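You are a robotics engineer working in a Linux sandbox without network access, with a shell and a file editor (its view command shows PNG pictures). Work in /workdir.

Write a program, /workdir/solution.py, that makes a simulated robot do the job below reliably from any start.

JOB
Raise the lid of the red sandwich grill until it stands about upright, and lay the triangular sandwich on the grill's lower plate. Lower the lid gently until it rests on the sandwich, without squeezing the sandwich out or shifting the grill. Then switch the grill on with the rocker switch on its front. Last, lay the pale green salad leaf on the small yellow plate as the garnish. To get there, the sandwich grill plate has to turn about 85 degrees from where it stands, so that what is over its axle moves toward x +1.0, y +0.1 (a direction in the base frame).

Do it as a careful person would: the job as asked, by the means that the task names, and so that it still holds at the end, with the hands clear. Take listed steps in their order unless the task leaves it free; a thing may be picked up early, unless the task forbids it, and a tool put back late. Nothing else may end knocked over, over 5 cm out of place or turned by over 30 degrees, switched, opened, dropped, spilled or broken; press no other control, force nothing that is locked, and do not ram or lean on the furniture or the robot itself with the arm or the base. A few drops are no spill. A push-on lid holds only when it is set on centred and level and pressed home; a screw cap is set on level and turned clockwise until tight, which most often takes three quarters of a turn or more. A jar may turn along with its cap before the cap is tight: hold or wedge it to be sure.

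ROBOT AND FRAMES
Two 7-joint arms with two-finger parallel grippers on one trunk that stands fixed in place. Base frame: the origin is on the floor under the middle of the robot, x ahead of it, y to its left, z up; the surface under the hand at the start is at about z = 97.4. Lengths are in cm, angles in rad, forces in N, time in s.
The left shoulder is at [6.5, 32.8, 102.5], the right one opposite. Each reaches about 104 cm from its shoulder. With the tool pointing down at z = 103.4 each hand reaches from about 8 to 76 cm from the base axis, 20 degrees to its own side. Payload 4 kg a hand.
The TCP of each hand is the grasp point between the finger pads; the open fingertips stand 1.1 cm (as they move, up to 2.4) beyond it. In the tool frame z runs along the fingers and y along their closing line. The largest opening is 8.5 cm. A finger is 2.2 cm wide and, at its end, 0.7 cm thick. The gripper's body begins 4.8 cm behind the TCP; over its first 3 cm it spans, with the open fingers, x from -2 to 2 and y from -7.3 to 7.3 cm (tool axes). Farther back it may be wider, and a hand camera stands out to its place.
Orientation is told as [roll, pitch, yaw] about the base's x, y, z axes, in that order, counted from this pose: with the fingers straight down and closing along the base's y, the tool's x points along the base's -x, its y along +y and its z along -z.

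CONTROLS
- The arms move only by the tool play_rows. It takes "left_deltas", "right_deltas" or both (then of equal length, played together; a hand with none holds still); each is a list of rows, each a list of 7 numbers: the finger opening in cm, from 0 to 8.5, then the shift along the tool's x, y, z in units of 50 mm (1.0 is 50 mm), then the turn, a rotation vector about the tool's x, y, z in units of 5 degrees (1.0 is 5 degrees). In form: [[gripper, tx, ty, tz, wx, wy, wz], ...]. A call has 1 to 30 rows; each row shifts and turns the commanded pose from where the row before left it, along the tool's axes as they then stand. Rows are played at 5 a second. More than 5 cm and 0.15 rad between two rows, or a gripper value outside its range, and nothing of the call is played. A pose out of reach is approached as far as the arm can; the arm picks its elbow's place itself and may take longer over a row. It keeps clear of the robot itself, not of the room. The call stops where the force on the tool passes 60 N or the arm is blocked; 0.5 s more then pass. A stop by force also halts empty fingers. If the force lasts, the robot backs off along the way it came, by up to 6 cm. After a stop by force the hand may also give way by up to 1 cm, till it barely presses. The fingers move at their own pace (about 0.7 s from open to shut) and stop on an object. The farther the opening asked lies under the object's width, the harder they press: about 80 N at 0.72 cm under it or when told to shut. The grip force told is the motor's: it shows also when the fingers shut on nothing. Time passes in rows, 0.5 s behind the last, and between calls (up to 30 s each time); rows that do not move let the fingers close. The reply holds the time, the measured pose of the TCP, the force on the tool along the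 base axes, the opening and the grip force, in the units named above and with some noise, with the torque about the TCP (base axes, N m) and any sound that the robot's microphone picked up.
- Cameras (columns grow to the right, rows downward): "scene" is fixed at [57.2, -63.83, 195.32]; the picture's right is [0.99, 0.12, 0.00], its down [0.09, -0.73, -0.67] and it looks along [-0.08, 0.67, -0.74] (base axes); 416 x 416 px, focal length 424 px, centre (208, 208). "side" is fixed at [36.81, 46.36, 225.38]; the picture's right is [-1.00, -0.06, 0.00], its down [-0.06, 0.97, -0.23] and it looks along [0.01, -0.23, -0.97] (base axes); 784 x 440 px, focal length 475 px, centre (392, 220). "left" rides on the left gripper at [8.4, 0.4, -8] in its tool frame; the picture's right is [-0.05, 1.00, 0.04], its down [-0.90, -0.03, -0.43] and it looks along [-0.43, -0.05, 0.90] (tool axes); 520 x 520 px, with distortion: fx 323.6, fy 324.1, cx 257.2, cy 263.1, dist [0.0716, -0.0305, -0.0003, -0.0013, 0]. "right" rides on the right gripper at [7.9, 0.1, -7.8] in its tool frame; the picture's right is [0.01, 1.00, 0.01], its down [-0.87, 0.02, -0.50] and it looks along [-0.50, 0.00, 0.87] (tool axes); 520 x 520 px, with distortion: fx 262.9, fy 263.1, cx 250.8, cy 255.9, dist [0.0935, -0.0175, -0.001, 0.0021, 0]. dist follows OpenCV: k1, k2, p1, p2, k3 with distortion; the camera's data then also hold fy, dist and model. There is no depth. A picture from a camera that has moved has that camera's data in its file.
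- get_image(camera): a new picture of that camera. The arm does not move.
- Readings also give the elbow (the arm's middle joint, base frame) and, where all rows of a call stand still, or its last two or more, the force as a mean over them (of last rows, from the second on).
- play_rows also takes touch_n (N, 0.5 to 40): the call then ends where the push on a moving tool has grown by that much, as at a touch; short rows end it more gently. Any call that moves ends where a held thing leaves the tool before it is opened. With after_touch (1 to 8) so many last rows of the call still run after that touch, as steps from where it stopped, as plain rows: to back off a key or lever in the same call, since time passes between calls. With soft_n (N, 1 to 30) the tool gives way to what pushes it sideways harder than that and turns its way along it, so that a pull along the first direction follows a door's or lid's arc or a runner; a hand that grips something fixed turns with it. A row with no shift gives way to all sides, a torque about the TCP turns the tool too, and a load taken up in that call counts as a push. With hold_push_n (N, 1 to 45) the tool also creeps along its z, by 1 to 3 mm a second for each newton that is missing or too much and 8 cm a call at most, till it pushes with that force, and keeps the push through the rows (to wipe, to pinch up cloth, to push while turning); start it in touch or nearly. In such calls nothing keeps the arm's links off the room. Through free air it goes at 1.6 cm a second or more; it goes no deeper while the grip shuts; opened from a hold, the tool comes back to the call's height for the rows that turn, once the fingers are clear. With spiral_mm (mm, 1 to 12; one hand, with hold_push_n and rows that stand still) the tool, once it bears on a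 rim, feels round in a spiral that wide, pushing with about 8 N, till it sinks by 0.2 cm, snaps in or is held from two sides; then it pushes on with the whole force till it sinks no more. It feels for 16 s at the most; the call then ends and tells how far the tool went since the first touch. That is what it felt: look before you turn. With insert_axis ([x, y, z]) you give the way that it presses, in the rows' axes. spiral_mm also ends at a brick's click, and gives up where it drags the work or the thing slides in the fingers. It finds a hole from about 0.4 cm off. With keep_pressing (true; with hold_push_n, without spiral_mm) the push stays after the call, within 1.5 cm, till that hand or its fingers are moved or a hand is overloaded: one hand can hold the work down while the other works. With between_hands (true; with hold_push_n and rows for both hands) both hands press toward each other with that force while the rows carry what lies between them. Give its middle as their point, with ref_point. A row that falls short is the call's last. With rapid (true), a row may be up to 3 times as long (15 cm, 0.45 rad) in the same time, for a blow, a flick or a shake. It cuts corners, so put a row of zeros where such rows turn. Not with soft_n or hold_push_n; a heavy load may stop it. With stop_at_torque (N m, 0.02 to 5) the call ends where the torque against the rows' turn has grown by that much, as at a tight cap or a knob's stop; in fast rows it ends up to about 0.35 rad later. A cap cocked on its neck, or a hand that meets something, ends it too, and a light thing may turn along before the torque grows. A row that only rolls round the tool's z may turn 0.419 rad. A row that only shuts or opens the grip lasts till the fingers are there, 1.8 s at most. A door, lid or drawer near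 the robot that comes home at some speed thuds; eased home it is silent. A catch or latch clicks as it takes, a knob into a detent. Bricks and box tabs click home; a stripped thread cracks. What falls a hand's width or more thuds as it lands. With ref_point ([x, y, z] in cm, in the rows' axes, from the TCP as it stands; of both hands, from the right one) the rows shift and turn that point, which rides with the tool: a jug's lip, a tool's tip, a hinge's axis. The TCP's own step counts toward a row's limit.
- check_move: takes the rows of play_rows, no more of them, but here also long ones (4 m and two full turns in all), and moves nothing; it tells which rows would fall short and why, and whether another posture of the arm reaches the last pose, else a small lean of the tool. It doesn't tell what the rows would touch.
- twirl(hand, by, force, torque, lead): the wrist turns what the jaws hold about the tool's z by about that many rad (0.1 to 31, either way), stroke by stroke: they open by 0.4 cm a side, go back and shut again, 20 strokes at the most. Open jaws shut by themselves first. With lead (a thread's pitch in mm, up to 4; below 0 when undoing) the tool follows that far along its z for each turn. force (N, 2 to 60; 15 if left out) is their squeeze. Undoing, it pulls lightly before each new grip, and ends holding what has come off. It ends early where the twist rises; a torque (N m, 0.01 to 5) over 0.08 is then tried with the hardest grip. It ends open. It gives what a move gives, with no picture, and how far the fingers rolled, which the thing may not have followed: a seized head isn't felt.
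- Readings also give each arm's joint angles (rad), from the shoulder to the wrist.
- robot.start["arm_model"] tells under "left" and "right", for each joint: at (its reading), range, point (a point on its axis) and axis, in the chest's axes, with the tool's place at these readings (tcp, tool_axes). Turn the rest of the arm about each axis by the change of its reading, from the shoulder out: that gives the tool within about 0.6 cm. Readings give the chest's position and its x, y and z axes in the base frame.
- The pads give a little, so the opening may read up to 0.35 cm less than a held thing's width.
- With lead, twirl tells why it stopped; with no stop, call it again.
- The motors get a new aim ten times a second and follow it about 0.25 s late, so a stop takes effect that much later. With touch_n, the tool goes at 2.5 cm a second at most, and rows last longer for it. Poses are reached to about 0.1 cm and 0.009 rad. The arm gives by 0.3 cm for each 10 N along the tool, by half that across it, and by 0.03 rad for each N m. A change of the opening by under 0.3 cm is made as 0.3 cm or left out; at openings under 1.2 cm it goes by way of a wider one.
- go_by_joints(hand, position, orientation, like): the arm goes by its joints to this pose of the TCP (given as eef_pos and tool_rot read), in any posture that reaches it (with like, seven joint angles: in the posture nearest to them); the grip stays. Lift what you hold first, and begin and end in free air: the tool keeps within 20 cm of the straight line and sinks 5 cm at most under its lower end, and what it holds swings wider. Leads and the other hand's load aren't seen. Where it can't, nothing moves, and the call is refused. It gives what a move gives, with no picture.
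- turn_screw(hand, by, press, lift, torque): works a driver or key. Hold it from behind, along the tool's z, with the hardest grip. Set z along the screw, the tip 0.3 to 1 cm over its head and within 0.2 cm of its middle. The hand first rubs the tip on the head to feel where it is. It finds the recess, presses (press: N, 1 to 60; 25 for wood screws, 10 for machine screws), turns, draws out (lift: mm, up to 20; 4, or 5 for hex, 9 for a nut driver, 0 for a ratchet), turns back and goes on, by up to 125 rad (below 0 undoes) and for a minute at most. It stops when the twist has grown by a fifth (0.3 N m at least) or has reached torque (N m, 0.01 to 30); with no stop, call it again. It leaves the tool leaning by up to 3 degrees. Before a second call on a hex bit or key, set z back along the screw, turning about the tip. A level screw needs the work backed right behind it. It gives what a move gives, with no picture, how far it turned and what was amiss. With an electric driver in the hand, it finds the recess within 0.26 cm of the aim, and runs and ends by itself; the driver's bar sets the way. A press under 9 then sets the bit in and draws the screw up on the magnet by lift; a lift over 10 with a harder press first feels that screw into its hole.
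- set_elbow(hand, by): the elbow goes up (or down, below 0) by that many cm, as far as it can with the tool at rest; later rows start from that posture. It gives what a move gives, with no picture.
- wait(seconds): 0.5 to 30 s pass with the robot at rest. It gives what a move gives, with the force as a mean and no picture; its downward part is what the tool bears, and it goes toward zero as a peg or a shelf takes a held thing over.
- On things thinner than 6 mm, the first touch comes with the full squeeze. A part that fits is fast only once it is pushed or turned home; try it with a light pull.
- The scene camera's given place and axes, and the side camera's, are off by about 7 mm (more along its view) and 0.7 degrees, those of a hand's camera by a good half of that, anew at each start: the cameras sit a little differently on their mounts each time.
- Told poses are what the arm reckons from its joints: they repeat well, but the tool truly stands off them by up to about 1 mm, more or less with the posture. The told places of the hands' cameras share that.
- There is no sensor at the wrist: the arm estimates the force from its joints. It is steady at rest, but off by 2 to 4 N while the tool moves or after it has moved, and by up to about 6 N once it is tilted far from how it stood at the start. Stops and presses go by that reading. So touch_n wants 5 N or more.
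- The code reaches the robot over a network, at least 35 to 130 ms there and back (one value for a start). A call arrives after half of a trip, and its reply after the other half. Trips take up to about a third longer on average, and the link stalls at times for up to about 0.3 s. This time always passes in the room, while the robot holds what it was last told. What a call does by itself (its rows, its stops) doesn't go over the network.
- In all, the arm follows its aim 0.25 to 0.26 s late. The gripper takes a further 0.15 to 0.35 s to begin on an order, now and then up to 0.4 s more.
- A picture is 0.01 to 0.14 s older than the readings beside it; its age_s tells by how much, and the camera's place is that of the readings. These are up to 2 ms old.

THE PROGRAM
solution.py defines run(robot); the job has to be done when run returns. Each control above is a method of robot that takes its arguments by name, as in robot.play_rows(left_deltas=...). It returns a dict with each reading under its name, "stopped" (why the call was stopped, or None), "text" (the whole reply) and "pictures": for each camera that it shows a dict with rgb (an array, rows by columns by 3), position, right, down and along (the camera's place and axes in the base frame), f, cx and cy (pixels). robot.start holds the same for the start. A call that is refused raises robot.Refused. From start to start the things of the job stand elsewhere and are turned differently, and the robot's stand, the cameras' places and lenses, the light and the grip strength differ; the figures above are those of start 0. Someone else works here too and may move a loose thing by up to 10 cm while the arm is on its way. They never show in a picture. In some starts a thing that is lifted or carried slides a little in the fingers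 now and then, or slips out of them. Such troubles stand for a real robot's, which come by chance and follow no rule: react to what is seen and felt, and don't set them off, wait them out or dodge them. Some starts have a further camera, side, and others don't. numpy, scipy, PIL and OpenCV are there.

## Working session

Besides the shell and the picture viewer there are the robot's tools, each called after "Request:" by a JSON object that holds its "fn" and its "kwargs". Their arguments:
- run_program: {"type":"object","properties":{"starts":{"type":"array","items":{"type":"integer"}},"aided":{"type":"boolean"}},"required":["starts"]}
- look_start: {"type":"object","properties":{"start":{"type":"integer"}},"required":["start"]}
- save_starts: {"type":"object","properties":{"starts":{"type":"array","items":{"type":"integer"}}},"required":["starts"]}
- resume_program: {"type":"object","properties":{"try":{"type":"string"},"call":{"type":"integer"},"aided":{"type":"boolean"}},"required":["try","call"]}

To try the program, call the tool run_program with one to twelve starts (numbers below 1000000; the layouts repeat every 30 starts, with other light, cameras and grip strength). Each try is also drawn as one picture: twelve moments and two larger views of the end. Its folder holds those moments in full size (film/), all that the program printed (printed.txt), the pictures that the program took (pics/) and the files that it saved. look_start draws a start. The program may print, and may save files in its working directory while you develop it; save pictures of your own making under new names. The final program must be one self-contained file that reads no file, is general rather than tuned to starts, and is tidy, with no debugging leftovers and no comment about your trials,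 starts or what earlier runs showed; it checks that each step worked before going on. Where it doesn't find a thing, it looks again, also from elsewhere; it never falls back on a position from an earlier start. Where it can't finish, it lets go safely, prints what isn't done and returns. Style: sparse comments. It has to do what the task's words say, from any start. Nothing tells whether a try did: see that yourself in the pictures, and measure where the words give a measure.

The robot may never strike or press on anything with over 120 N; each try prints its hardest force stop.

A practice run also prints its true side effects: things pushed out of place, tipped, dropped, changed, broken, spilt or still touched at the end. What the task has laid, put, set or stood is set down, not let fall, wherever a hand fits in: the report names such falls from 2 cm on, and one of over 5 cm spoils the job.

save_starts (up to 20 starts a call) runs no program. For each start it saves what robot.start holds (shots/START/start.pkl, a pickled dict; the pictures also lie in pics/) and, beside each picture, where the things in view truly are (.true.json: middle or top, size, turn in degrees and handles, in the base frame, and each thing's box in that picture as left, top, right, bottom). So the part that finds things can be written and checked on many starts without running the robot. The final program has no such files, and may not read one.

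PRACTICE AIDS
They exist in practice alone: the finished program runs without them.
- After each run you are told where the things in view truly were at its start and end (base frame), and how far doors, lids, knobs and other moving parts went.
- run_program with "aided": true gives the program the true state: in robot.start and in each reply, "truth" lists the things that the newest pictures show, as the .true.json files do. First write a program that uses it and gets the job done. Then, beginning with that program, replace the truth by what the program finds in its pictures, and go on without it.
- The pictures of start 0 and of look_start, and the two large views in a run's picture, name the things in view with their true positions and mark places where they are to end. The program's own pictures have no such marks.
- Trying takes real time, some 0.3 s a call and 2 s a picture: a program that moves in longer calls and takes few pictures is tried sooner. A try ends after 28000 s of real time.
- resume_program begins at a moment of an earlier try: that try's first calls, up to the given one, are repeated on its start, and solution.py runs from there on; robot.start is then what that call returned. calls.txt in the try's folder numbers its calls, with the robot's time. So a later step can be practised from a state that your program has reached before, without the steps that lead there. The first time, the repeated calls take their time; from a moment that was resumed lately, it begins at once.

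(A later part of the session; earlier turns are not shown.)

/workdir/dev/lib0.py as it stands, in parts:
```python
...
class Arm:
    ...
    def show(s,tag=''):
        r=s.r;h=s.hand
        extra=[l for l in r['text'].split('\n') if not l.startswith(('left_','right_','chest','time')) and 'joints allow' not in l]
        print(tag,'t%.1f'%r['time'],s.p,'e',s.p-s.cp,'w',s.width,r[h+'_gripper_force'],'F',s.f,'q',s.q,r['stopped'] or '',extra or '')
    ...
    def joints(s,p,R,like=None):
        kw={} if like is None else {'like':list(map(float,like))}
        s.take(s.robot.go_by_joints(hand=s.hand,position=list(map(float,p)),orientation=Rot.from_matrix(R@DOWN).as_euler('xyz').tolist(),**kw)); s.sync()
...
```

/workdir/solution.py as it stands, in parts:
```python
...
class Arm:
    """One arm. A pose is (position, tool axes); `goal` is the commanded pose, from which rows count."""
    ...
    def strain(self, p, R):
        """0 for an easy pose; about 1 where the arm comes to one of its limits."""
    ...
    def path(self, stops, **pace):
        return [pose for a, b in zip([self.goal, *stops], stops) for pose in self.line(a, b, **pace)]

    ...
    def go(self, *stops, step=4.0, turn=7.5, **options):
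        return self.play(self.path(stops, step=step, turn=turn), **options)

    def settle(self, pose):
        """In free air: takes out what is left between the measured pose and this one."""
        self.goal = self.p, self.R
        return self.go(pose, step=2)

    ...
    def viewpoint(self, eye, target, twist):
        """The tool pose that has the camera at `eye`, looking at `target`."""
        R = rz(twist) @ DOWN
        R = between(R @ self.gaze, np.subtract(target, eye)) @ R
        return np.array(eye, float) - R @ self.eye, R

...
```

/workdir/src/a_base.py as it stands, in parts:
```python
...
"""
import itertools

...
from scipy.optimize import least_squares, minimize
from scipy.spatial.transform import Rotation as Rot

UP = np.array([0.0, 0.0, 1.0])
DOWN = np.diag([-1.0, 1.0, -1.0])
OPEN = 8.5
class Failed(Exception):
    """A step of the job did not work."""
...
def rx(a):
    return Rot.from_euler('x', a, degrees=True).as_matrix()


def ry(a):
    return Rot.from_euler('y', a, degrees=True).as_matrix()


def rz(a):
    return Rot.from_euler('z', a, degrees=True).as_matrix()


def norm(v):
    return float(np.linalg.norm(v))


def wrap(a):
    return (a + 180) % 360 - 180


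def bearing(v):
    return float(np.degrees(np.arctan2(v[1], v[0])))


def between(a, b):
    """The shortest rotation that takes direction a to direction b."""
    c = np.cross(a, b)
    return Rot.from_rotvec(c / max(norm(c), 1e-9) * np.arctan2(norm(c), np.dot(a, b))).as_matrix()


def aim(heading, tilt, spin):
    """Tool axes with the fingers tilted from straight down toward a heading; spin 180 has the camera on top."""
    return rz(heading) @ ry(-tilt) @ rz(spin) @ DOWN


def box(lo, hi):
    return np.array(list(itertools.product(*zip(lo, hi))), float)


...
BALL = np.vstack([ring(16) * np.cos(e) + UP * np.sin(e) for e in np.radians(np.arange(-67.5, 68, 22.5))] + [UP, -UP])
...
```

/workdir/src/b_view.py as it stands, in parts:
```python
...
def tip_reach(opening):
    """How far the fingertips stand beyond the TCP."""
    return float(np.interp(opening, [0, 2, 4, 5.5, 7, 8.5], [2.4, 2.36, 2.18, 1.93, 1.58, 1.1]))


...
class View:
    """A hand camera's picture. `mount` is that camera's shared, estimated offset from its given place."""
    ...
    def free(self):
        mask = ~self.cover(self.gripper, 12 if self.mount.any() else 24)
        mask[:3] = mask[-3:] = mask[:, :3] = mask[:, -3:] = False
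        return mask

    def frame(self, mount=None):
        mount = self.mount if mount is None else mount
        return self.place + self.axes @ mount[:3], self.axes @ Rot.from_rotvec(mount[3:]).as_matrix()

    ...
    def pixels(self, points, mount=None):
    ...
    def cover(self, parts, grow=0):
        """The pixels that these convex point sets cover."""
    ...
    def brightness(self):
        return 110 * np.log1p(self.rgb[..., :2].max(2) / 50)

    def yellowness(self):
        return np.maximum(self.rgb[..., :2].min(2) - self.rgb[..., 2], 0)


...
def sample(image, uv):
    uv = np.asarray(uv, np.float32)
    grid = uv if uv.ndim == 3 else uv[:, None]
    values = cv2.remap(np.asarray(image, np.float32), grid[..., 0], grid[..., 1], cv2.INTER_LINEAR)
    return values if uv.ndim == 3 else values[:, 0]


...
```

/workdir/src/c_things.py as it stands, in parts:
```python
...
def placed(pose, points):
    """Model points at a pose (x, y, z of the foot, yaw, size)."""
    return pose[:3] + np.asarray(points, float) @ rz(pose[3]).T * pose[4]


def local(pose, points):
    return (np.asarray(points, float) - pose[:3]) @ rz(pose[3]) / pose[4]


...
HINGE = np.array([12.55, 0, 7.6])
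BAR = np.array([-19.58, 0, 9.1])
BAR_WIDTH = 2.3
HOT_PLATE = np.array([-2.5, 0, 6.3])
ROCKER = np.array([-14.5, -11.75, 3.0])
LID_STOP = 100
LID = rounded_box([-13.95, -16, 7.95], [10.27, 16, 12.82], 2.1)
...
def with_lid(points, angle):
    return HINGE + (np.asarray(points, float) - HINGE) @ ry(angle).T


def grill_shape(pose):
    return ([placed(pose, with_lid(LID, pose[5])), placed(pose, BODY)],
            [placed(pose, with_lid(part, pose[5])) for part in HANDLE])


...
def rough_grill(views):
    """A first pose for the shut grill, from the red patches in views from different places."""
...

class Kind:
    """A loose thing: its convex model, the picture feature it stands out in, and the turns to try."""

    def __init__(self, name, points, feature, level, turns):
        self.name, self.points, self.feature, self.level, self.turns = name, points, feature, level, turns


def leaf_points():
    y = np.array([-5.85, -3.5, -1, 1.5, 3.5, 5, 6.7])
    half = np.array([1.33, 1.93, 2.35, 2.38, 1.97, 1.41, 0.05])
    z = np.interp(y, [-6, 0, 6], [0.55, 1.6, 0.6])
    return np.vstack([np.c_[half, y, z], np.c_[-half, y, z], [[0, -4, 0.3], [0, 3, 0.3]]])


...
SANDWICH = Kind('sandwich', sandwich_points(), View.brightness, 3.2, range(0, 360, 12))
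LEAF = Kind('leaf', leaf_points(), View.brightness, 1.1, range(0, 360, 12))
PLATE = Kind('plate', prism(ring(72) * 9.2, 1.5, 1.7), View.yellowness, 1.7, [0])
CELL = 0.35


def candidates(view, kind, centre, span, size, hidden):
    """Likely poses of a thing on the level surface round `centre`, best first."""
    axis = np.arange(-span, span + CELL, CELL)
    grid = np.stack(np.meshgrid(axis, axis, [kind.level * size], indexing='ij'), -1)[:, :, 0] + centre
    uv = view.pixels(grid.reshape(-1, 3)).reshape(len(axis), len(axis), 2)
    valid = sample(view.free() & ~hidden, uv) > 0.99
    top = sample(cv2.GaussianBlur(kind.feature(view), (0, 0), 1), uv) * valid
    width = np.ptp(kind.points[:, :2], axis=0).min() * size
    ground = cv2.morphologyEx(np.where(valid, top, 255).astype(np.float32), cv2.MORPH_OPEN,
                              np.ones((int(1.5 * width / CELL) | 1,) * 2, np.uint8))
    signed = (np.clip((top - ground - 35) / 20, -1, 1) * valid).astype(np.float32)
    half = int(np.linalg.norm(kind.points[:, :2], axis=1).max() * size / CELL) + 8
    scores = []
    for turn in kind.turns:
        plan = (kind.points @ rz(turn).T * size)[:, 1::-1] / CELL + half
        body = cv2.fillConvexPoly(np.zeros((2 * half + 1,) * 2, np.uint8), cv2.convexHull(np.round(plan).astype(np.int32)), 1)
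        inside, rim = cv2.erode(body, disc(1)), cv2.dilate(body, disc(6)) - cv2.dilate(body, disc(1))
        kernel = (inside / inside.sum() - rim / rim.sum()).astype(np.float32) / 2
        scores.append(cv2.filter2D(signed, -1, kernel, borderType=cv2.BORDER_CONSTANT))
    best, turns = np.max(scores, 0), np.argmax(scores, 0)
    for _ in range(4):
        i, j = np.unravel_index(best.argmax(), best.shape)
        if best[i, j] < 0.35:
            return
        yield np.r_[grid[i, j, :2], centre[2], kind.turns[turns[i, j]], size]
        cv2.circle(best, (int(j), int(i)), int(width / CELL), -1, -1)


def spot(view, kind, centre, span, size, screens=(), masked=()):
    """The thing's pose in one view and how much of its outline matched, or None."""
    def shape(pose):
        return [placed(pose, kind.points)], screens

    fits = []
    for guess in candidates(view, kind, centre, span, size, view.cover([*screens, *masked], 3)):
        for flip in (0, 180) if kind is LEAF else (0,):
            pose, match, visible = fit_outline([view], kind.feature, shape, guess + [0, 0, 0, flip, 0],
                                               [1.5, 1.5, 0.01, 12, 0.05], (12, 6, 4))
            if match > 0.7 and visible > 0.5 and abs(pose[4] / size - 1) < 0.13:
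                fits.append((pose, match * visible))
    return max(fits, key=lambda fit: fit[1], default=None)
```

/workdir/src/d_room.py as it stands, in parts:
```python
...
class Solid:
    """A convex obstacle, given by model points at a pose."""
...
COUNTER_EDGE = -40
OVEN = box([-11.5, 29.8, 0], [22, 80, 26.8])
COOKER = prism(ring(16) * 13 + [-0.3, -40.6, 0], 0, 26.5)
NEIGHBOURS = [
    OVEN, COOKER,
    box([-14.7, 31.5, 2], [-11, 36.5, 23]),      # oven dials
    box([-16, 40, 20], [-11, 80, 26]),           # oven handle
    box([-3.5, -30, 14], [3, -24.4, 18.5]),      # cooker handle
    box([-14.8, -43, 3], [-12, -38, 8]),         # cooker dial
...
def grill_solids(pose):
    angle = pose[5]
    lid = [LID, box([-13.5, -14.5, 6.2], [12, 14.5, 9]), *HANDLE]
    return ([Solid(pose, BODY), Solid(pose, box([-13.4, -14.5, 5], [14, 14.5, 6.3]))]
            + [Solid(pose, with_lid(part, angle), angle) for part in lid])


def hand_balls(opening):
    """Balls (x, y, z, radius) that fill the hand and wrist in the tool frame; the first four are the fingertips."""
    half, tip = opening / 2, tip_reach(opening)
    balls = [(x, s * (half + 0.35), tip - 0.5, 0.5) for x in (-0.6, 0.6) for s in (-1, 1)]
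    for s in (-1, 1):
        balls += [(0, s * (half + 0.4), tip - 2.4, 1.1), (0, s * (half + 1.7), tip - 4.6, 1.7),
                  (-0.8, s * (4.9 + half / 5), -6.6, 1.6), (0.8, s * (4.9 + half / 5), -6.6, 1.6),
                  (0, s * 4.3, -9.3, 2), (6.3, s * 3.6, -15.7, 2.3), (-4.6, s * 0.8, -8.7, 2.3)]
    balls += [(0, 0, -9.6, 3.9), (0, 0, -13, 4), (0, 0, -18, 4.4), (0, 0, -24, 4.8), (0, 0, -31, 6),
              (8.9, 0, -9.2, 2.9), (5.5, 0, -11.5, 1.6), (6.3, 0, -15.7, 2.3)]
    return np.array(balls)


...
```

View /workdir/pics/s.png

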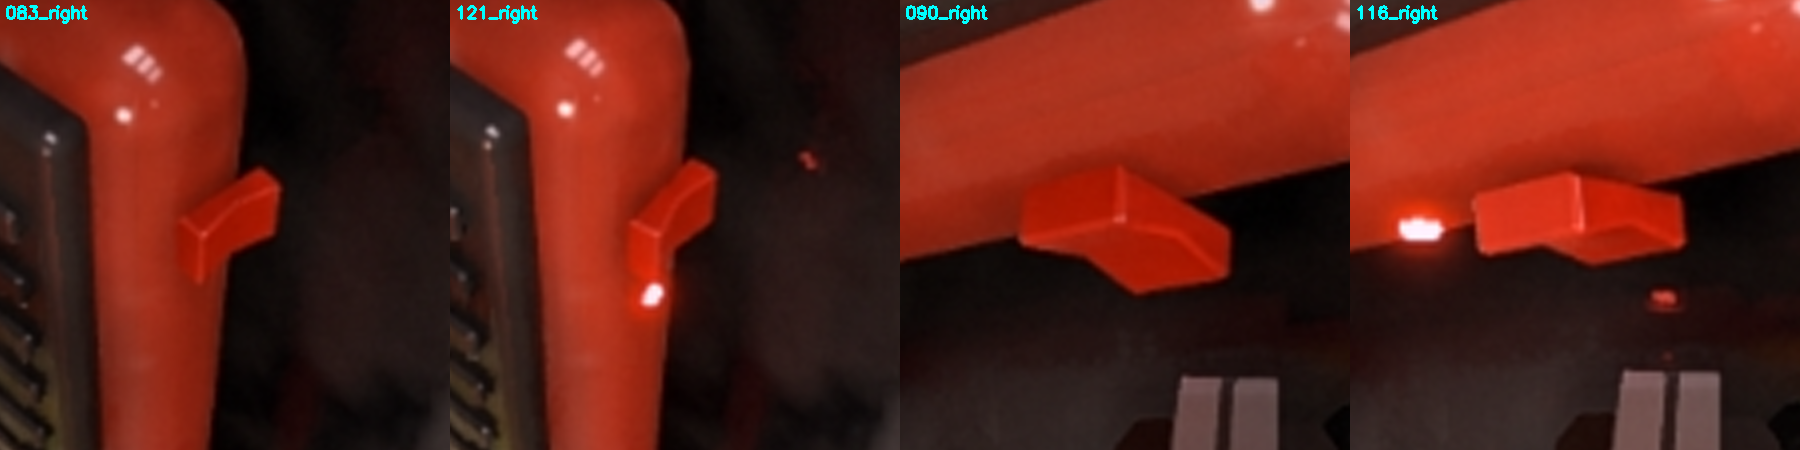

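```bash
cd /workdir/src; python3 - <<'E'
s=open('b_view.py').read()
s=s.replace("""    def yellowness(self):""","""    def paleness(self):
        return np.maximum(self.rgb @ np.float32([-0.72, 1, 0.5]), 0)

    def yellowness(self):""")
open('b_view.py','w').write(s)

s=open('c_things.py').read()
s=s.replace("LID_STOP = 100","LAMP = np.array([-14.1, -9.3, 3.0])\nLID_STOP = 100")
s=s.replace("HOT_PLATE = np.array([-2.5, 0, 6.3])","HOT_PLATE = np.array([-3, 0, 6.3])")
a=s.index('class Kind'); b=s.index('def leaf_points')
s=s[:a]+'''# A loose thing: its convex model, the picture feature it stands out in, the height of its outline, the turns to try.
Kind = collections.namedtuple('Kind', 'name points feature level turns')


'''+s[b:]
s=s.replace("PLATE = Kind(","LEAF_ON_PLATE = LEAF._replace(feature=View.paleness)\nPLATE = Kind(")
s=s.replace("CELL = 0.35","SANDWICH_WIDTH, LEAF_WIDTH, PLATE_FLOOR = 7.75, 4.7, 0.75\nCELL = 0.35")
s=s[:s.index('def spot')]+'''def green_tipped(view, pose):
    uv = view.pixels(placed(pose, [[x, y, 0.8] for x in (-0.6, 0, 0.6) for y in (3.5, 4.3, 5)]))
    seen = sample(view.free(), uv) > 0.99
    r, g, b = (sample(view.rgb[..., c], uv)[seen].sum() for c in range(3))
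    return not seen.any() or (g > 0.82 * r and g >= b)


def spot(view, kind, centre, span, size, screens, allowed):
    """The thing's best pose in one view, among those that `allowed` accepts, or None."""
    def shape(pose):
        return [placed(pose, kind.points)], screens

    is_leaf = kind.name == LEAF.name
    best, best_score = None, 0.5
    for guess in candidates(view, kind, centre, span, size, view.cover(screens, 3), allowed):
        for flip in (0, 180) if is_leaf else (0,):
            pose, match, visible = fit_outline([view], kind.feature, shape, guess + [0, 0, 0, flip, 0],
                                               [1.5, 1.5, 0.01, 12, 0.05], (14, 7, 4))
            likely = match > 0.65 and abs(pose[4] / size - 1) < 0.13 and (not is_leaf or green_tipped(view, pose))
            if likely and match * visible > best_score:
                best, best_score = pose, match * visible
    return best


'''
s=s.replace("def candidates(view, kind, centre, span, size, hidden):","def candidates(view, kind, centre, span, size, hidden, allowed):")
s=s.replace("best, turns = np.max(scores, 0), np.argmax(scores, 0)","best, turns = np.max(scores, 0) * allowed(grid), np.argmax(scores, 0)")
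open('c_things.py','w').write(s)
s=open('a_base.py').read().replace("import itertools","import collections\nimport itertools"); open('a_base.py','w').write(s)

s=open('d_room.py').read()
s=s[:s.index('def hand_balls')]+'''def finger_balls(opening):
    """Balls (x, y, z, radius) in the tool frame that fill the finger pads."""
    y, tip = opening / 2 + 0.35, tip_reach(opening)
    return np.array([(x, s * y, tip - z, 0.5) for x in (-0.6, 0.6) for s in (-1, 1) for z in (0.5, 2.3)])


def hand_balls(opening):
    """The same for the finger links, the gripper's body, the cameras and the wrist."""
    half, tip = opening / 2, tip_reach(opening)
    balls = [(0, 0, -9.6, 3.9), (0, 0, -13, 4), (0, 0, -18, 4.4), (0, 0, -24, 4.8), (0, 0, -31, 6),
             (8.9, 0, -9.2, 2.9), (5.5, 0, -11.5, 1.6), (6.3, 0, -15.7, 2.3)]
    for s in (-1, 1):
        balls += [(0, s * (half + 1.7), tip - 4.6, 1.7), (0, s * 4.3, -9.3, 2), (6.3, s * 3.6, -15.7, 2.3),
                  (-4.6, s * 0.8, -8.7, 2.3)] + [(x, s * (4.9 + half / 5), -6.6, 1.6) for x in (-0.8, 0.8)]
    return np.array(balls)


def gaps(poses, balls, solids, floor=-np.inf):
    """For each tool pose, the least gap between the balls and the solids or the floor."""
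    points = np.concatenate([p + balls[:, :3] @ R.T for p, R in poses])
    distance = np.min([points[:, 2] - floor] + [s.distance(points) for s in solids], 0)
    return (distance.reshape(len(poses), -1) - balls[:, 3]).min(1)


def tightness(gap):
    """A cost that is 0 from 3 cm of room on and rises ever faster below."""
    return np.maximum(3 - gap, 0) ** 2 / 3


'''
open('d_room.py','w').write(s)
E
cat > f_job.py <<'E'
# ---------------------------------------------------------------- finding and getting about

class Kitchen:
    """What is known of the workplace, and moves and looks that use it."""

    def __init__(self, robot):
        self.left, self.right = Arm(robot, 'left'), Arm(robot, 'right')
        self.grill = self.site = None
        self.things = {}

    @property
    def inward(self):
        return rz(self.grill[3])[:, 0]

    def fixtures(self):
        return [Solid(self.site, points) for points in NEIGHBOURS]

    def loose(self, without=None):
        return [Solid(self.things[kind.name], kind.points) for kind in (SANDWICH, LEAF, PLATE)
                if kind.name in self.things and kind is not without]

    def solids(self, without=None):
        return self.fixtures() + grill_solids(self.grill) + self.loose(without)

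    def room(self, poses, opening, solids, load=()):
        return np.minimum(gaps(poses, hand_balls(opening), solids, self.site[2]),
                          gaps(poses, np.vstack([finger_balls(opening), *load]), solids) + 1)

    def travel(self, arm, goal, holding=None, load=(), **pace):
        """Moves through free air to a pose, on a way that keeps clear of everything known."""
        start = arm.goal = arm.p, arm.R
        stops = [goal]
        if self.grill is not None:
            solids, out = self.solids(holding), -self.inward
            detours = [[], [3 * UP], [9 * UP], [7 * out], [7 * out + UP, 8 * out + 12 * UP], [16 * out], [22 * out]]
            least = np.inf
            for a, b in itertools.product(detours, repeat=2):
                way = [(start[0] + d, start[1]) for d in a] + [(goal[0] + d, goal[1]) for d in b[::-1]] + [goal]
                length = sum(norm(q[0] - p[0]) for p, q in zip([start, *way], way)) / 40
                if length < least:
                    poses = arm.path(way, step=3, turn=15)
                    tight = tightness(self.room(poses, arm.opening, solids, load))
                    cost = length + tight.max() + tight.sum() / 5 + 2 * max(arm.strain(*pose) for pose in poses) ** 2
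                    if holding:
                        cost += max(0, COUNTER_EDGE + 6 - min(local(self.site, p)[0] for p, _ in way))
                    if cost < least:
                        stops, least = way, cost
        if arm.go(*stops, **pace):
            return norm(arm.p - goal[0]) < 0.3 or arm.settle(goal)
        return False

    def rest_pose(self, arm):
        return np.array([38, 30.0 * arm.side, 122]), aim(0, 25, 170)

    def unwind(self, arm):
        """Brings the arm, in free air, into a posture that is far from its joints' limits."""
        self.travel(arm, self.rest_pose(arm))
        arm.swing_to(self.rest_pose(arm))

    def reach(self, arm, goal):
        """Moves the empty hand to a pose, from another posture if need be."""
        if self.travel(arm, goal):
            return True
        self.unwind(arm)
        return self.travel(arm, goal)

    def freshen(self, arm):
        if np.abs(arm.joints[[0, 2, 4]]).max() > 1.7 or arm.joints[5] < 0:
            self.unwind(arm)

    def get_ready(self, arm):
        arm.play([(arm.p + dz * UP, arm.R) for dz in (4, 8)])
        if not any(arm.swing_to((self.rest_pose(arm)[0] + [dx, 0, 0], aim(0, 25, spin)))
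                   for dx, spin in ((0, 170), (5, 150), (5, 210), (8, 110))):
            raise Failed(f'the {arm.hand} arm cannot get into its working posture')

    def look(self, arm, eye, target, twist):
        self.reach(arm, arm.viewpoint(eye, target, twist))
        return arm.view()

    def look_at_grill(self, arm, eye, target, twist):
        return self.look(arm, placed(self.grill, eye), placed(self.grill, target), twist)

    def find_grill(self):
        """Finds the shut grill, and with it the counter's height and how the left camera sits."""
        arm, views = self.left, []
        sigma = [3, 3, 3, 8, 0.08, 0.01]
        for shift in np.array([[0, 0, 0], [-4, -10, 3], [-4, 18, 3]]):
            for eye, target, twist in (([42, 28, 131], [62, 15, 97], 250), ([44, 14, 136], [61, 12, 97], 180),
                                       ([42, -4, 131], [62, 11, 97], 85)):
                views.append(self.look(arm, eye + shift, target + shift, twist))
            pose = rough_grill(views[-3:])
            if pose is None:
                continue
            pose, match, _ = fit_outline(views[-3:], View.redness, grill_shape, pose, sigma, (24, 12, 6, 4), True)
            if match < 0.6:
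                arm.mount[:] = 0
                continue
            self.grill = self.site = pose
            views += [self.look_at_grill(arm, [-42, -10, 27], [-8, -2, 4], 85),
                      self.look_at_grill(arm, [-38, -2, 36], [-22, 3, 0], 120)]
            pose, match, _ = fit_outline(views[-5:], View.redness, grill_shape, pose, sigma, (12, 6, 3), True)
            if match > 0.7:
                self.grill = self.site = pose
                for kind in (SANDWICH, LEAF):
                    self.detect(views[-1], kind)
                return
        raise Failed('the grill was not found')

    def refit_grill(self, view, angles, search=False):
        """Updates the grill's place and its lid's angle from one view; tells whether they matched."""
        moves = itertools.product((0, -5, 5, -10, 10), (0, -5, 5, -10, 10), (0, -15, 15)) if search else [(0, 0, 0)]
        best, best_score = None, 0.0
        for (dx, dy, turn), angle in itertools.product(moves, angles):
            guess = np.r_[self.grill[:5] + [dx, dy, 0, turn, 0], angle]
            sigma = [4, 4, 0.01, 10, 1e-4, 4] if search else [0.5, 0.5, 0.01, 1, 1e-4, 4]
            pose, match, visible = fit_outline([view], View.redness, grill_shape, guess, sigma,
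                                               (30, 16, 8, 4) if search else (16, 8, 4))
            if match > 0.65 and visible > 0.2 and match * visible > best_score:
                best, best_score = pose, match * visible
        if best is not None:
            if norm(best[:2] - self.grill[:2]) < 0.45 and abs(best[3] - self.grill[3]) < 1.2:
                best[:5] = self.grill[:5]
            self.grill = best
        return best is not None

    def check_grill(self, arm):
        """Looks where the grill stands and how far its lid is open; returns the view."""
        height = 13 if self.grill[5] > 45 else 6
        for eye, twist in (([-42, -9, 33], 95), ([-42, 0, 36], 170), ([-40, -16, 28], 120)):
            view = self.look_at_grill(arm, eye, [-2, 1, height], twist if arm is self.left else twist + 40)
            angles = (0, 13, LID_STOP)
            if (self.refit_grill(view, [self.grill[5]]) or self.refit_grill(view, angles)
                    or self.refit_grill(view, [self.grill[5]], search=True)):
                return view
        raise Failed('the grill was not found again')

    def on_counter(self, points):
        x, y, _ = np.moveaxis(local(self.site, points), -1, 0)
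        return (x > COUNTER_EDGE - 2) & (x < np.where(np.abs(y) < 29, 12, -11)) & ~self.on_grill(points, 0)

    def on_grill(self, points, margin=3):
        x, y, _ = np.moveaxis(local(self.grill, points), -1, 0)
        return (x > margin - 14) & (x < 10.5 - margin) & (np.abs(y) < 15 - margin)

    def on_plate(self, points, margin=-3):
        return np.linalg.norm(local(self.things[PLATE.name], points)[..., :2], axis=-1) < 9.2 - margin

    def detect(self, view, kind, near=None):
        """Searches one view for a thing, on each surface where it can lie, and notes what it finds."""
        size, z = self.site[4], self.site[2]
        surfaces = [(kind, placed(self.site, [-20, 0, 0]), 62, self.on_counter)]
        if kind is SANDWICH and self.grill[5] > 45:
            surfaces.insert(0, (kind, placed(self.grill, HOT_PLATE), 24, lambda points: self.on_grill(points, 0)))
        if kind is LEAF and PLATE.name in self.things:
            surfaces.append((LEAF_ON_PLATE, placed(self.things[PLATE.name], PLATE_FLOOR * UP), 20, self.on_plate))
        (lid, body), handle = grill_shape(self.grill)
        for look, centre, span, allowed in surfaces:
            screens = [lid, *handle, placed(self.site, OVEN), placed(self.site, COOKER)] + [body] * int(centre[2] < z + 3)
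            if near is not None:
                centre, span = np.r_[near[:2], centre[2]], 13
            pose = spot(view, look, centre, span, size, screens, allowed)
            if pose is not None:
                self.things[kind.name] = pose
                return pose
        return None

    def look_down(self, arm, point, height, turn=0):
        """A view from above and in front of a point, from the nearest place that has room."""
        solids, heading = self.solids(), bearing(point - arm.shoulder)
        options = [(arm.viewpoint(point - back * self.inward + (height + up) * UP, point - 2 * self.inward,
                                  heading + 180 + turn + extra), (back + up) / 20 + abs(extra) / 90)
                   for back in (7, 14, 22) for up in (0, 6) for extra in (0, -45, 45)]
        pose, _ = min(options, key=lambda o: o[1] + 2 * arm.strain(*o[0]) ** 2
                      + tightness(self.room([o[0]], arm.opening, solids)[0] - 1))
        self.reach(arm, pose)
        return arm.view()

    def find(self, arm, kind):
        """Looks where the thing was last seen, then along the whole counter."""
        along = {SANDWICH.name: (27, 5, 45, -15), LEAF.name: (-8, 12, -30, 28), PLATE.name: (-32, -12, -50)}[kind.name]
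        spots = [placed(self.site, [-28, y, 0]) for y in along]
        if kind is SANDWICH:
            spots.append(placed(self.grill, [-12, 0, 3]))
        if kind.name in self.things:
            spots.insert(0, self.things[kind.name][:3])
        for (height, turn), point in itertools.product(((33, 0), (28, -60), (28, 60)), spots):
            pose = self.detect(self.look_down(arm, point, height, turn), kind)
            if pose is not None:
                return pose
        raise Failed(f'the {kind.name} was not found')


# ---------------------------------------------------------------- the job

Hold = collections.namedtuple('Hold', 'along skew low high')


class Job(Kitchen):

    def on_bar(self, hold, angle, slack=0.0):
        """The tool pose that has the lid's handle between the pads, or on the lower one if they are `slack` apart."""
        tilt = np.interp(angle, [0, 45, 65, 85, 100], [hold.low, max(hold.low, 45), 62, hold.high - 4, hold.high])
        R = rz(self.grill[3]) @ ry(-tilt) @ rx(hold.skew) @ rz(90) @ DOWN
        bar = placed(self.grill, with_lid(BAR + [0, hold.along, 0], angle))
        return bar - 0.4 * R[:, 2] + slack / 2 * R[:, 1] * np.sign(R[2, 1]), R

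    def choose_hold(self):
        solids = self.fixtures() + self.loose()

        def cost(hold):
            poses = [self.on_bar(hold, angle) for angle in (0, 20, 45, 65, 75, 85, 100)]
            return (4 * max(self.left.strain(*pose) for pose in poses) ** 2 + tightness(self.room(poses, 4, solids).min())
                    + abs(hold.along) / 12 + abs(hold.skew) / 20 + abs(hold.low - 42) / 30 + abs(hold.high - 82) / 20)

        return min(map(Hold._make, itertools.product((0, 3, 6, -3, -6), (0, -8, -16, 8), (42, 35, 28), (82, 86, 90))), key=cost)

    def take_bar(self, hold, angle):
        arm = self.left
        p, R = self.on_bar(hold, angle)
        arm.grip(4.8)
        if self.reach(arm, (p - 5 * R[:, 2], R)) and arm.settle((p, R)):
            for under in (0.2, 0.55):
                arm.grip(BAR_WIDTH * self.grill[4] - under)
                if arm.squeeze > 9:
                    return True
        self.leave_bar()
        return False

    def leave_bar(self):
        arm = self.left
        arm.grip(max(arm.opening, 4.2))
        arm.go((arm.goal[0] - 6 * arm.goal[1][:, 2], arm.goal[1]), step=2)
        arm.grip(OPEN)

    def swing(self, hold, start, end):
        """Carries the gripped handle along its arc, giving way so as not to drag the grill; returns the angle reached."""
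        arm, give = self.left, 0.0
        for angle in np.linspace(start, end, int(abs(end - start) / 7) + 2)[1:]:
            p, R = self.on_bar(hold, angle)
            outward = -(rz(self.grill[3]) @ ry(angle + 2.7))[:, 0]
            if not arm.go((p + give * outward, R), step=1.3, turn=3):
                break
            excess = arm.force @ outward - np.interp(angle, [30, 60], [0, 3])
            give += np.clip(excess / 45, -0.25, 0.25)
        x, _, z = local(self.grill, arm.p + 0.4 * arm.R[:, 2]) - HINGE
        self.grill = np.r_[self.grill[:5], bearing([-x, z]) - 2.7]
        return self.grill[5]

    def let_down(self, hold, end):
        """Lowers the gripped lid. For the last part it only lies on the lower finger, so nothing presses on it."""
        arm = self.left
        start = self.swing(hold, self.grill[5], 48) if self.grill[5] > 50 else self.grill[5]
        bar = BAR_WIDTH * self.grill[4]
        middle = max(start - 20, end + 1)
        openings = np.linspace(bar + 0.3, bar + 3.4, 10)
        poses = [self.on_bar(hold, a, w - bar) for a, w in zip(np.linspace(start, middle, 10), openings)]
        arm.go(poses[0], step=1)
        arm.play(poses, openings)
        arm.go(*[self.on_bar(hold, a, 3.4) for a in np.linspace(middle, end, 5)[1:]], step=0.45)
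        arm.go(self.on_bar(hold, end + 3), step=0.6)
        self.grill = np.r_[self.grill[:5], end + 3]
        self.leave_bar()

    def raise_lid(self):
        for _ in range(3):
            hold = self.choose_hold()
            if self.take_bar(hold, self.grill[5] if self.grill[5] > 3 else 0):
                if self.swing(hold, self.grill[5], LID_STOP - 1) > 90:
                    self.leave_bar()
                else:
                    self.let_down(hold, -2)
            self.check_grill(self.left)
            if self.grill[5] > 85:
                return
            self.unwind(self.left)
        raise Failed('the lid does not stay open')

    def lower_lid(self):
        for _ in range(3):
            self.freshen(self.left)
            hold = self.choose_hold()
            if self.take_bar(hold, LID_STOP if self.grill[5] > 85 else self.grill[5]):
                self.let_down(hold, 9.5)
            self.check_grill(self.left)
            if self.grill[5] < 4:
                raise Failed('the lid has shut with no sandwich under it')
            if self.grill[5] < 30:
                return
        raise Failed('the lid did not come down')

    def plan_grip(self, arm, kind, closing, opening, shut, rolls, set_down):
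        """The grip, the pose before it and the turn for setting down that leave the hand most room."""
        thing, solids = self.things[kind.name], self.solids(kind)
        options = []
        for flip, lean, roll in itertools.product((0, 180), range(-40, 41, 10), rolls):
            R = rz(thing[3] + closing - 90 + flip) @ rx(roll) @ ry(lean) @ DOWN
            tips = box([-1.1, -shut / 2 - 0.7, tip_reach(shut)], [1.1, shut / 2 + 0.7, tip_reach(shut)])
            p = thing[:3] + (0.4 - (tips @ R[2]).min()) * UP
            clear = np.ptp(kind.points[:, 2]) + 1.2
            befores = [p + clear * R[:, 2] / R[2, 2], p + clear * UP]
            room = self.room([(q, R) for q in (p, *befores)], opening, solids)
            cost = (2 * tightness(min(room[0], room[1:].max())) + 4 * arm.strain(p, R) ** 2
                    + ((lean - 8) / 40) ** 2 + (roll / 7) ** 2)
            options.append((cost, (p, R), (befores[room[1:].argmax()], R)))
        best, least = None, np.inf
        for cost, grip, before in sorted(options, key=lambda option: option[0]):
            if cost < least:
                cost += self.plan_set_down(arm, grip[1], set_down + (grip[0][2] - thing[2]) * UP, opening, solids)[0]
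                if cost < least:
                    best, least = (grip, before), cost
        return best

    def plan_set_down(self, arm, R, p, opening, solids):
        turns = np.arange(-180, 180, 15)
        poses = [(p, rz(turn) @ R) for turn in turns]
        room = np.minimum(self.room([(p + 3 * UP, Q) for _, Q in poses], opening, solids), gaps(poses, hand_balls(opening), solids))
        costs = tightness(room - 1) + [4 * arm.strain(*pose) ** 2 + abs(arm.twist(*pose) - arm.twist(p, R)) / 400 for pose in poses]
        return costs.min(), poses[costs.argmin()]

    def pick(self, arm, kind, closing, opening, shut, rolls, set_down):
        """Grips a thing across its middle and lifts it; returns the TCP's height over its foot, or None."""
        arm.grip(opening)
        for _ in range(4):
            planned = self.things[kind.name]
            grip, before = self.plan_grip(arm, kind, closing, opening, shut, rolls, set_down)
            if not self.reach(arm, before):
                return None
            thing = self.detect(arm.view(), kind, near=planned)
            if thing is None:
                thing = self.find(arm, kind)
                if norm(thing[:3] - planned[:3]) > 1 or not self.reach(arm, before):
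                    continue
            turn = wrap(thing[3] - planned[3]) if kind is SANDWICH else wrap(2 * (thing[3] - planned[3])) / 2
            if norm(thing[:3] - planned[:3]) > 2.5 or abs(turn) > 25:
                continue
            grip, before = ((thing[:3] + rz(turn) @ (p - planned[:3]), rz(turn) @ R) for p, R in (grip, before))
            arm.settle(before)
            if arm.go(grip, step=1.2):
                arm.grip(shut)
                if arm.go(before, step=1) and self.holds(arm, kind, (placed(thing, kind.points) - grip[0]) @ grip[1]):
                    return grip[0][2] - thing[2], (placed(thing, kind.points) - grip[0]) @ grip[1]
                arm.go(grip, step=1)
                arm.grip(opening)
            arm.go(before, step=2)
            return None
        return None

    def holds(self, arm, kind, points):
        """Whether the camera shows the thing between the fingers; `points` are its model in the tool frame."""
        view = arm.view()
        expected = view.cover([arm.p + points @ arm.R.T]) & view.free()
        image = view.brightness()
        return np.mean(image[expected] > np.percentile(image[view.free()], 15) + 30) > 0.75

    def carry(self, arm, kind, points, goal):
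        plan = points[ConvexHull(points).vertices]
        load = np.c_[plan, np.zeros(len(plan))]
        return self.travel(arm, goal, holding=kind, load=load, step=2.5, turn=6)

    def load_sandwich(self):
        arm = self.left
        for _ in range(6):
            self.freshen(arm)
            sandwich = self.find(arm, SANDWICH)
            if self.on_grill(placed(sandwich, SANDWICH.points), 1).all():
                return
            target = placed(self.grill, HOT_PLATE)
            width = SANDWICH_WIDTH * (sandwich[4] + self.site[4]) / 2
            held = self.pick(arm, SANDWICH, 90, OPEN, width - 0.95, (0,), target)
            if held:
                height, points = held
                p, R = self.plan_set_down(arm, arm.goal[1], target + height * UP, OPEN, self.solids(SANDWICH))[1]
                if self.carry(arm, SANDWICH, points, (p + 2.5 * UP, R)):
                    arm.go((p, R), step=0.6)
                self.things[SANDWICH.name] = np.r_[arm.p - height * UP, sandwich[3:]]
                arm.grip(OPEN)
                arm.go((arm.goal[0] + 5 * arm.goal[1][:, 2] / arm.goal[1][2, 2], arm.goal[1]), step=1.5)
                sandwich = self.detect(self.check_grill(arm), SANDWICH)
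                if sandwich is not None and self.on_grill(placed(sandwich, SANDWICH.points), 1).all():
                    return
        raise Failed('the sandwich did not get onto the grill')

    def change_hands(self):
        """Parks the left hand and finds how the right camera sits, by the grill."""
        self.reach(self.left, (np.array([32.0, 50, 123]), aim(20, 20, 170)))
        arm = self.right
        views = [self.check_grill(arm), self.look_at_grill(arm, [-36, 4, 34], [-10, -2, 4], 270),
                 self.look_at_grill(arm, [-38, -18, 34], [-22, -14, 0], 200)]
        fit_outline(views, View.redness, grill_shape, self.grill, [0.15, 0.15, 0.05, 0.3, 1e-4, 2], (12, 6, 3), True)
        for kind in (PLATE, LEAF):
            self.detect(views[-1], kind)

    def plan_press(self, height):
        """The tool pose whose foremost fingertip corner touches the rocker's lower half."""
        solids, loose = self.fixtures() + grill_solids(self.grill), self.loose()
        tips = box([-1.1, -0.7, tip_reach(0)], [1.1, 0.7, tip_reach(0)])
        options = []
        for heading, tilt, spin in itertools.product((0, 15, 30, 45), (40, 45, 50, 55), (120, 135, 150)):
            R = aim(self.grill[3] + heading, tilt, spin)
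            corners = tips @ R.T
            lead = corners[(corners @ self.inward).argmax()]
            p = placed(self.grill, ROCKER + [-0.45, 0.1, height]) - lead
            poses = [(p - back * self.inward, R) for back in (-0.3, 1.5, 3)]
            room = min(gaps(poses, hand_balls(0), solids, self.site[2]).min(), self.room(poses, 0, loose).min() + 0.5,
                       4 * (p[2] + corners[:, 2].min() - self.site[2]))
            options.append((tightness(room) + 4 * self.right.strain(p, R) ** 2, (p, R)))
        return min(options, key=lambda option: option[0])[1]

    def lamp_glow(self, view):
        return view.rgb.min(2)[view.cover([placed(self.grill, LAMP + BALL * 0.8)])].max(initial=0)

    def switch_on(self):
        arm = self.right
        self.change_hands()
        for height in (-0.75, -0.95, -0.55, -0.75):
            p, R = self.plan_press(height)
            before, far = (p - 1.2 * self.inward, R), (p - 5 * self.inward + 1.5 * UP, R)
            arm.grip(0)
            if self.reach(arm, far) and arm.go(before, step=1.5) and arm.settle(before):
                dark, tare, clicked = self.lamp_glow(arm.view()), arm.force, False
                for depth in np.arange(-0.3, 1.1, 0.13):
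                    moved = arm.go((p + depth * self.inward, R))
                    clicked = 'click' in arm.text
                    if clicked or not moved or (tare - arm.force) @ self.inward > 11:
                        break
                arm.go(before)
                glow = self.lamp_glow(arm.view())
                arm.go(far, step=1.5)
                if glow > 190 and (clicked or glow > dark + 40):
                    return
            self.check_grill(arm)
        raise Failed("the grill's lamp did not come on")

    def garnish(self):
        arm = self.right
        self.reach(arm, (placed(self.site, [-33, -18, 20]), aim(15, 20, 180)))
        arm.grip(OPEN)
        for _ in range(7):
            self.freshen(arm)
            plate = self.find(arm, PLATE)
            leaf = self.find(arm, LEAF)
            if self.on_plate(leaf[:3], 5):
                return
            width = LEAF_WIDTH * leaf[4]
            target = placed(plate, PLATE_FLOOR * UP)
            held = self.pick(arm, LEAF, 0, width + 2, 0.8 * width, (0, -6, 6, -12, 12), target)
            if held:
                height, points = held
                p, R = self.plan_set_down(arm, arm.goal[1], target + (height + 0.2) * UP, width + 1, self.solids(LEAF))[1]
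                if self.carry(arm, LEAF, points, (p + 2.5 * UP, R)):
                    arm.go((p, R), step=0.5)
                self.things[LEAF.name] = np.r_[arm.p - height * UP, leaf[3:]]
                arm.grip(width + 0.9)
                arm.go((arm.goal[0] + 4 * UP, arm.goal[1]), step=1.5)
            arm.grip(OPEN)
        raise Failed('the leaf did not get onto the plate')


def run(robot):
    job = Job(robot)
    steps = [('raising the lid', job.raise_lid), ('laying the sandwich on the grill', job.load_sandwich),
             ('lowering the lid', job.lower_lid), ('switching the grill on', job.switch_on),
             ('laying the leaf on the plate', job.garnish)]
    try:
        job.get_ready(job.right)
        job.get_ready(job.left)
        job.find_grill()
        while steps:
            steps[0][1]()
            steps.pop(0)
        job.reach(job.right, job.rest_pose(job.right))
    except (Failed, robot.Refused) as reason:
        print(f'Stopped: {reason}. Not done: {", ".join(name for name, _ in steps)}.')
E
sed -i 's/^from scipy.spatial.transform/from scipy.spatial import ConvexHull\nfrom scipy.spatial.transform/' a_base.py
cd ..; cat > dev/debug.py <<'E'


# ======== debugging wrapper
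import pickle, functools, time, traceback, sys
np.set_printoptions(precision=2,suppress=True,linewidth=250)
LOG=[]; ST={'truth':{}, 't':0}
def _truth(r):
    for t in r.get('truth') or []: ST['truth'][t['name']]=t
def _tr():
    T=ST['truth']; o=[]
    for n,k in (('sandwich grill plate','lid'),('sandwich grill','gr'),('sandwich','sw'),('endive leaf','lf')):
        if n in T: t=T[n]; o.append(f"{k}{t['now'] if 'now' in t else t['centre']}{'' if k=='lid' else (t.get('yaw'),t.get('tilt'))}".replace(' ',''))
    return o
_read=Arm.read
def read(s,r):
    _read(s,r); _truth(r); ST['t']=r['time']
Arm.read=read
def _who():
    return '<'.join(f.name for f in traceback.extract_stack()[::-1] if f.name not in('w','_who','play','go','<genexpr>','view','fo','swing_to'))[:30]
def _show(s,ok):
    ex=[l[:230] for l in s.text.split('\n') if not l.startswith(('left_','right_','chest','time')) and 'joints allow' not in l]
    tr=_tr(); ch=[x for x in tr if x not in ST.get('last',[])]; ST['last']=tr
    print(f" {ST['t']:.0f} {s.hand[0]} {_who()}",'' if ok else 'SHORT',s.p,'e',s.p-s.goal[0],f'w{s.width}/{s.squeeze} F',s.force,'q',s.joints.round(1),*ex,*ch)
_play=Arm.play
def play(s,*a,**k):
    ok=_play(s,*a,**k); _show(s,ok); return ok
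Arm.play=play
_sw=Arm.swing_to
def swing_to(s,*a,**k):
    ok=_sw(s,*a,**k); print(' JOINTS',end=''); _show(s,ok); return ok
Arm.swing_to=swing_to
def view(s):
    r=s.robot.get_image(camera=s.hand); _truth(r); J=ST['job']
    LOG.append(dict(who=_who(),pic=r['pictures'][s.hand],p=s.p,R=s.R,w=s.width,mount=s.mount.copy(),hand=s.hand,truth=dict(ST['truth']),grill=J.grill,site=J.site,things=dict(J.things)))
    tr=_tr(); ch=[x for x in tr if x not in ST.get('last',[])]; ST['last']=tr
    print('  VIEW',len(LOG)-1,_who(),*ch)
    return View(r['pictures'][s.hand],s.p,s.R,s.width,s.mount)
Arm.view=view
_fo=fit_outline
def fo(views,*a,**k):
    r=_fo(views,*a,**k)
    if r[1]>0.4 or 'spot' not in _who(): print('   fit',_who()[:12],r[0],'k%.3f m%.2f v%.2f'%(r[0][4],r[1],r[2]),views[0].mount*[1,1,1,57,57,57] if len(views)>1 else '')
    return r
fit_outline=fo
def _wrap(name,show=lambda r:r):
    f=getattr(Job,name)
    def w(s,*a,**k):
        ST['job']=s; r=f(s,*a,**k); print('*',name,*[x.name for x in a if isinstance(x,Kind)],show(r)); return r
    setattr(Job,name,w)
def _ori(R): return 'tilt%.0f head%.0f tw%.0f'%(np.degrees(np.arccos(-R[2,2])),bearing(R[:,2]),bearing((between(R[:,2],-UP)@R@DOWN)[:,0])%360)
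for n in ['get_ready','find_grill','raise_lid','load_sandwich','lower_lid','switch_on','garnish','choose_hold','detect','holds','lamp_glow','swing','take_bar']:
    if hasattr(Job,n): _wrap(n)
_wrap('plan_grip',lambda r:(r[0][0],_ori(r[0][1]))); _wrap('plan_press',lambda r:(r[0],_ori(r[1])))
_run=run
def run(robot):
    try: _run(robot)
    except Exception: traceback.print_exc(file=sys.stdout); ST['crash']=traceback.format_exc()[-600:]
    pickle.dump(LOG,open('log.pkl','wb'))
    print(' '*1500,ST.get('crash',''))
E
cat > dev/mk.sh <<'E'
#!/bin/bash
cd /workdir; cat src/[a-z]_*.py > solution.py; [ "$1" = d ] && cat dev/debug.py >> solution.py; python3 -c "import solution" && wc -l solution.py
E
chmod +x dev/mk.sh; dev/mk.sh d
```

```text
1114 solution.py
```

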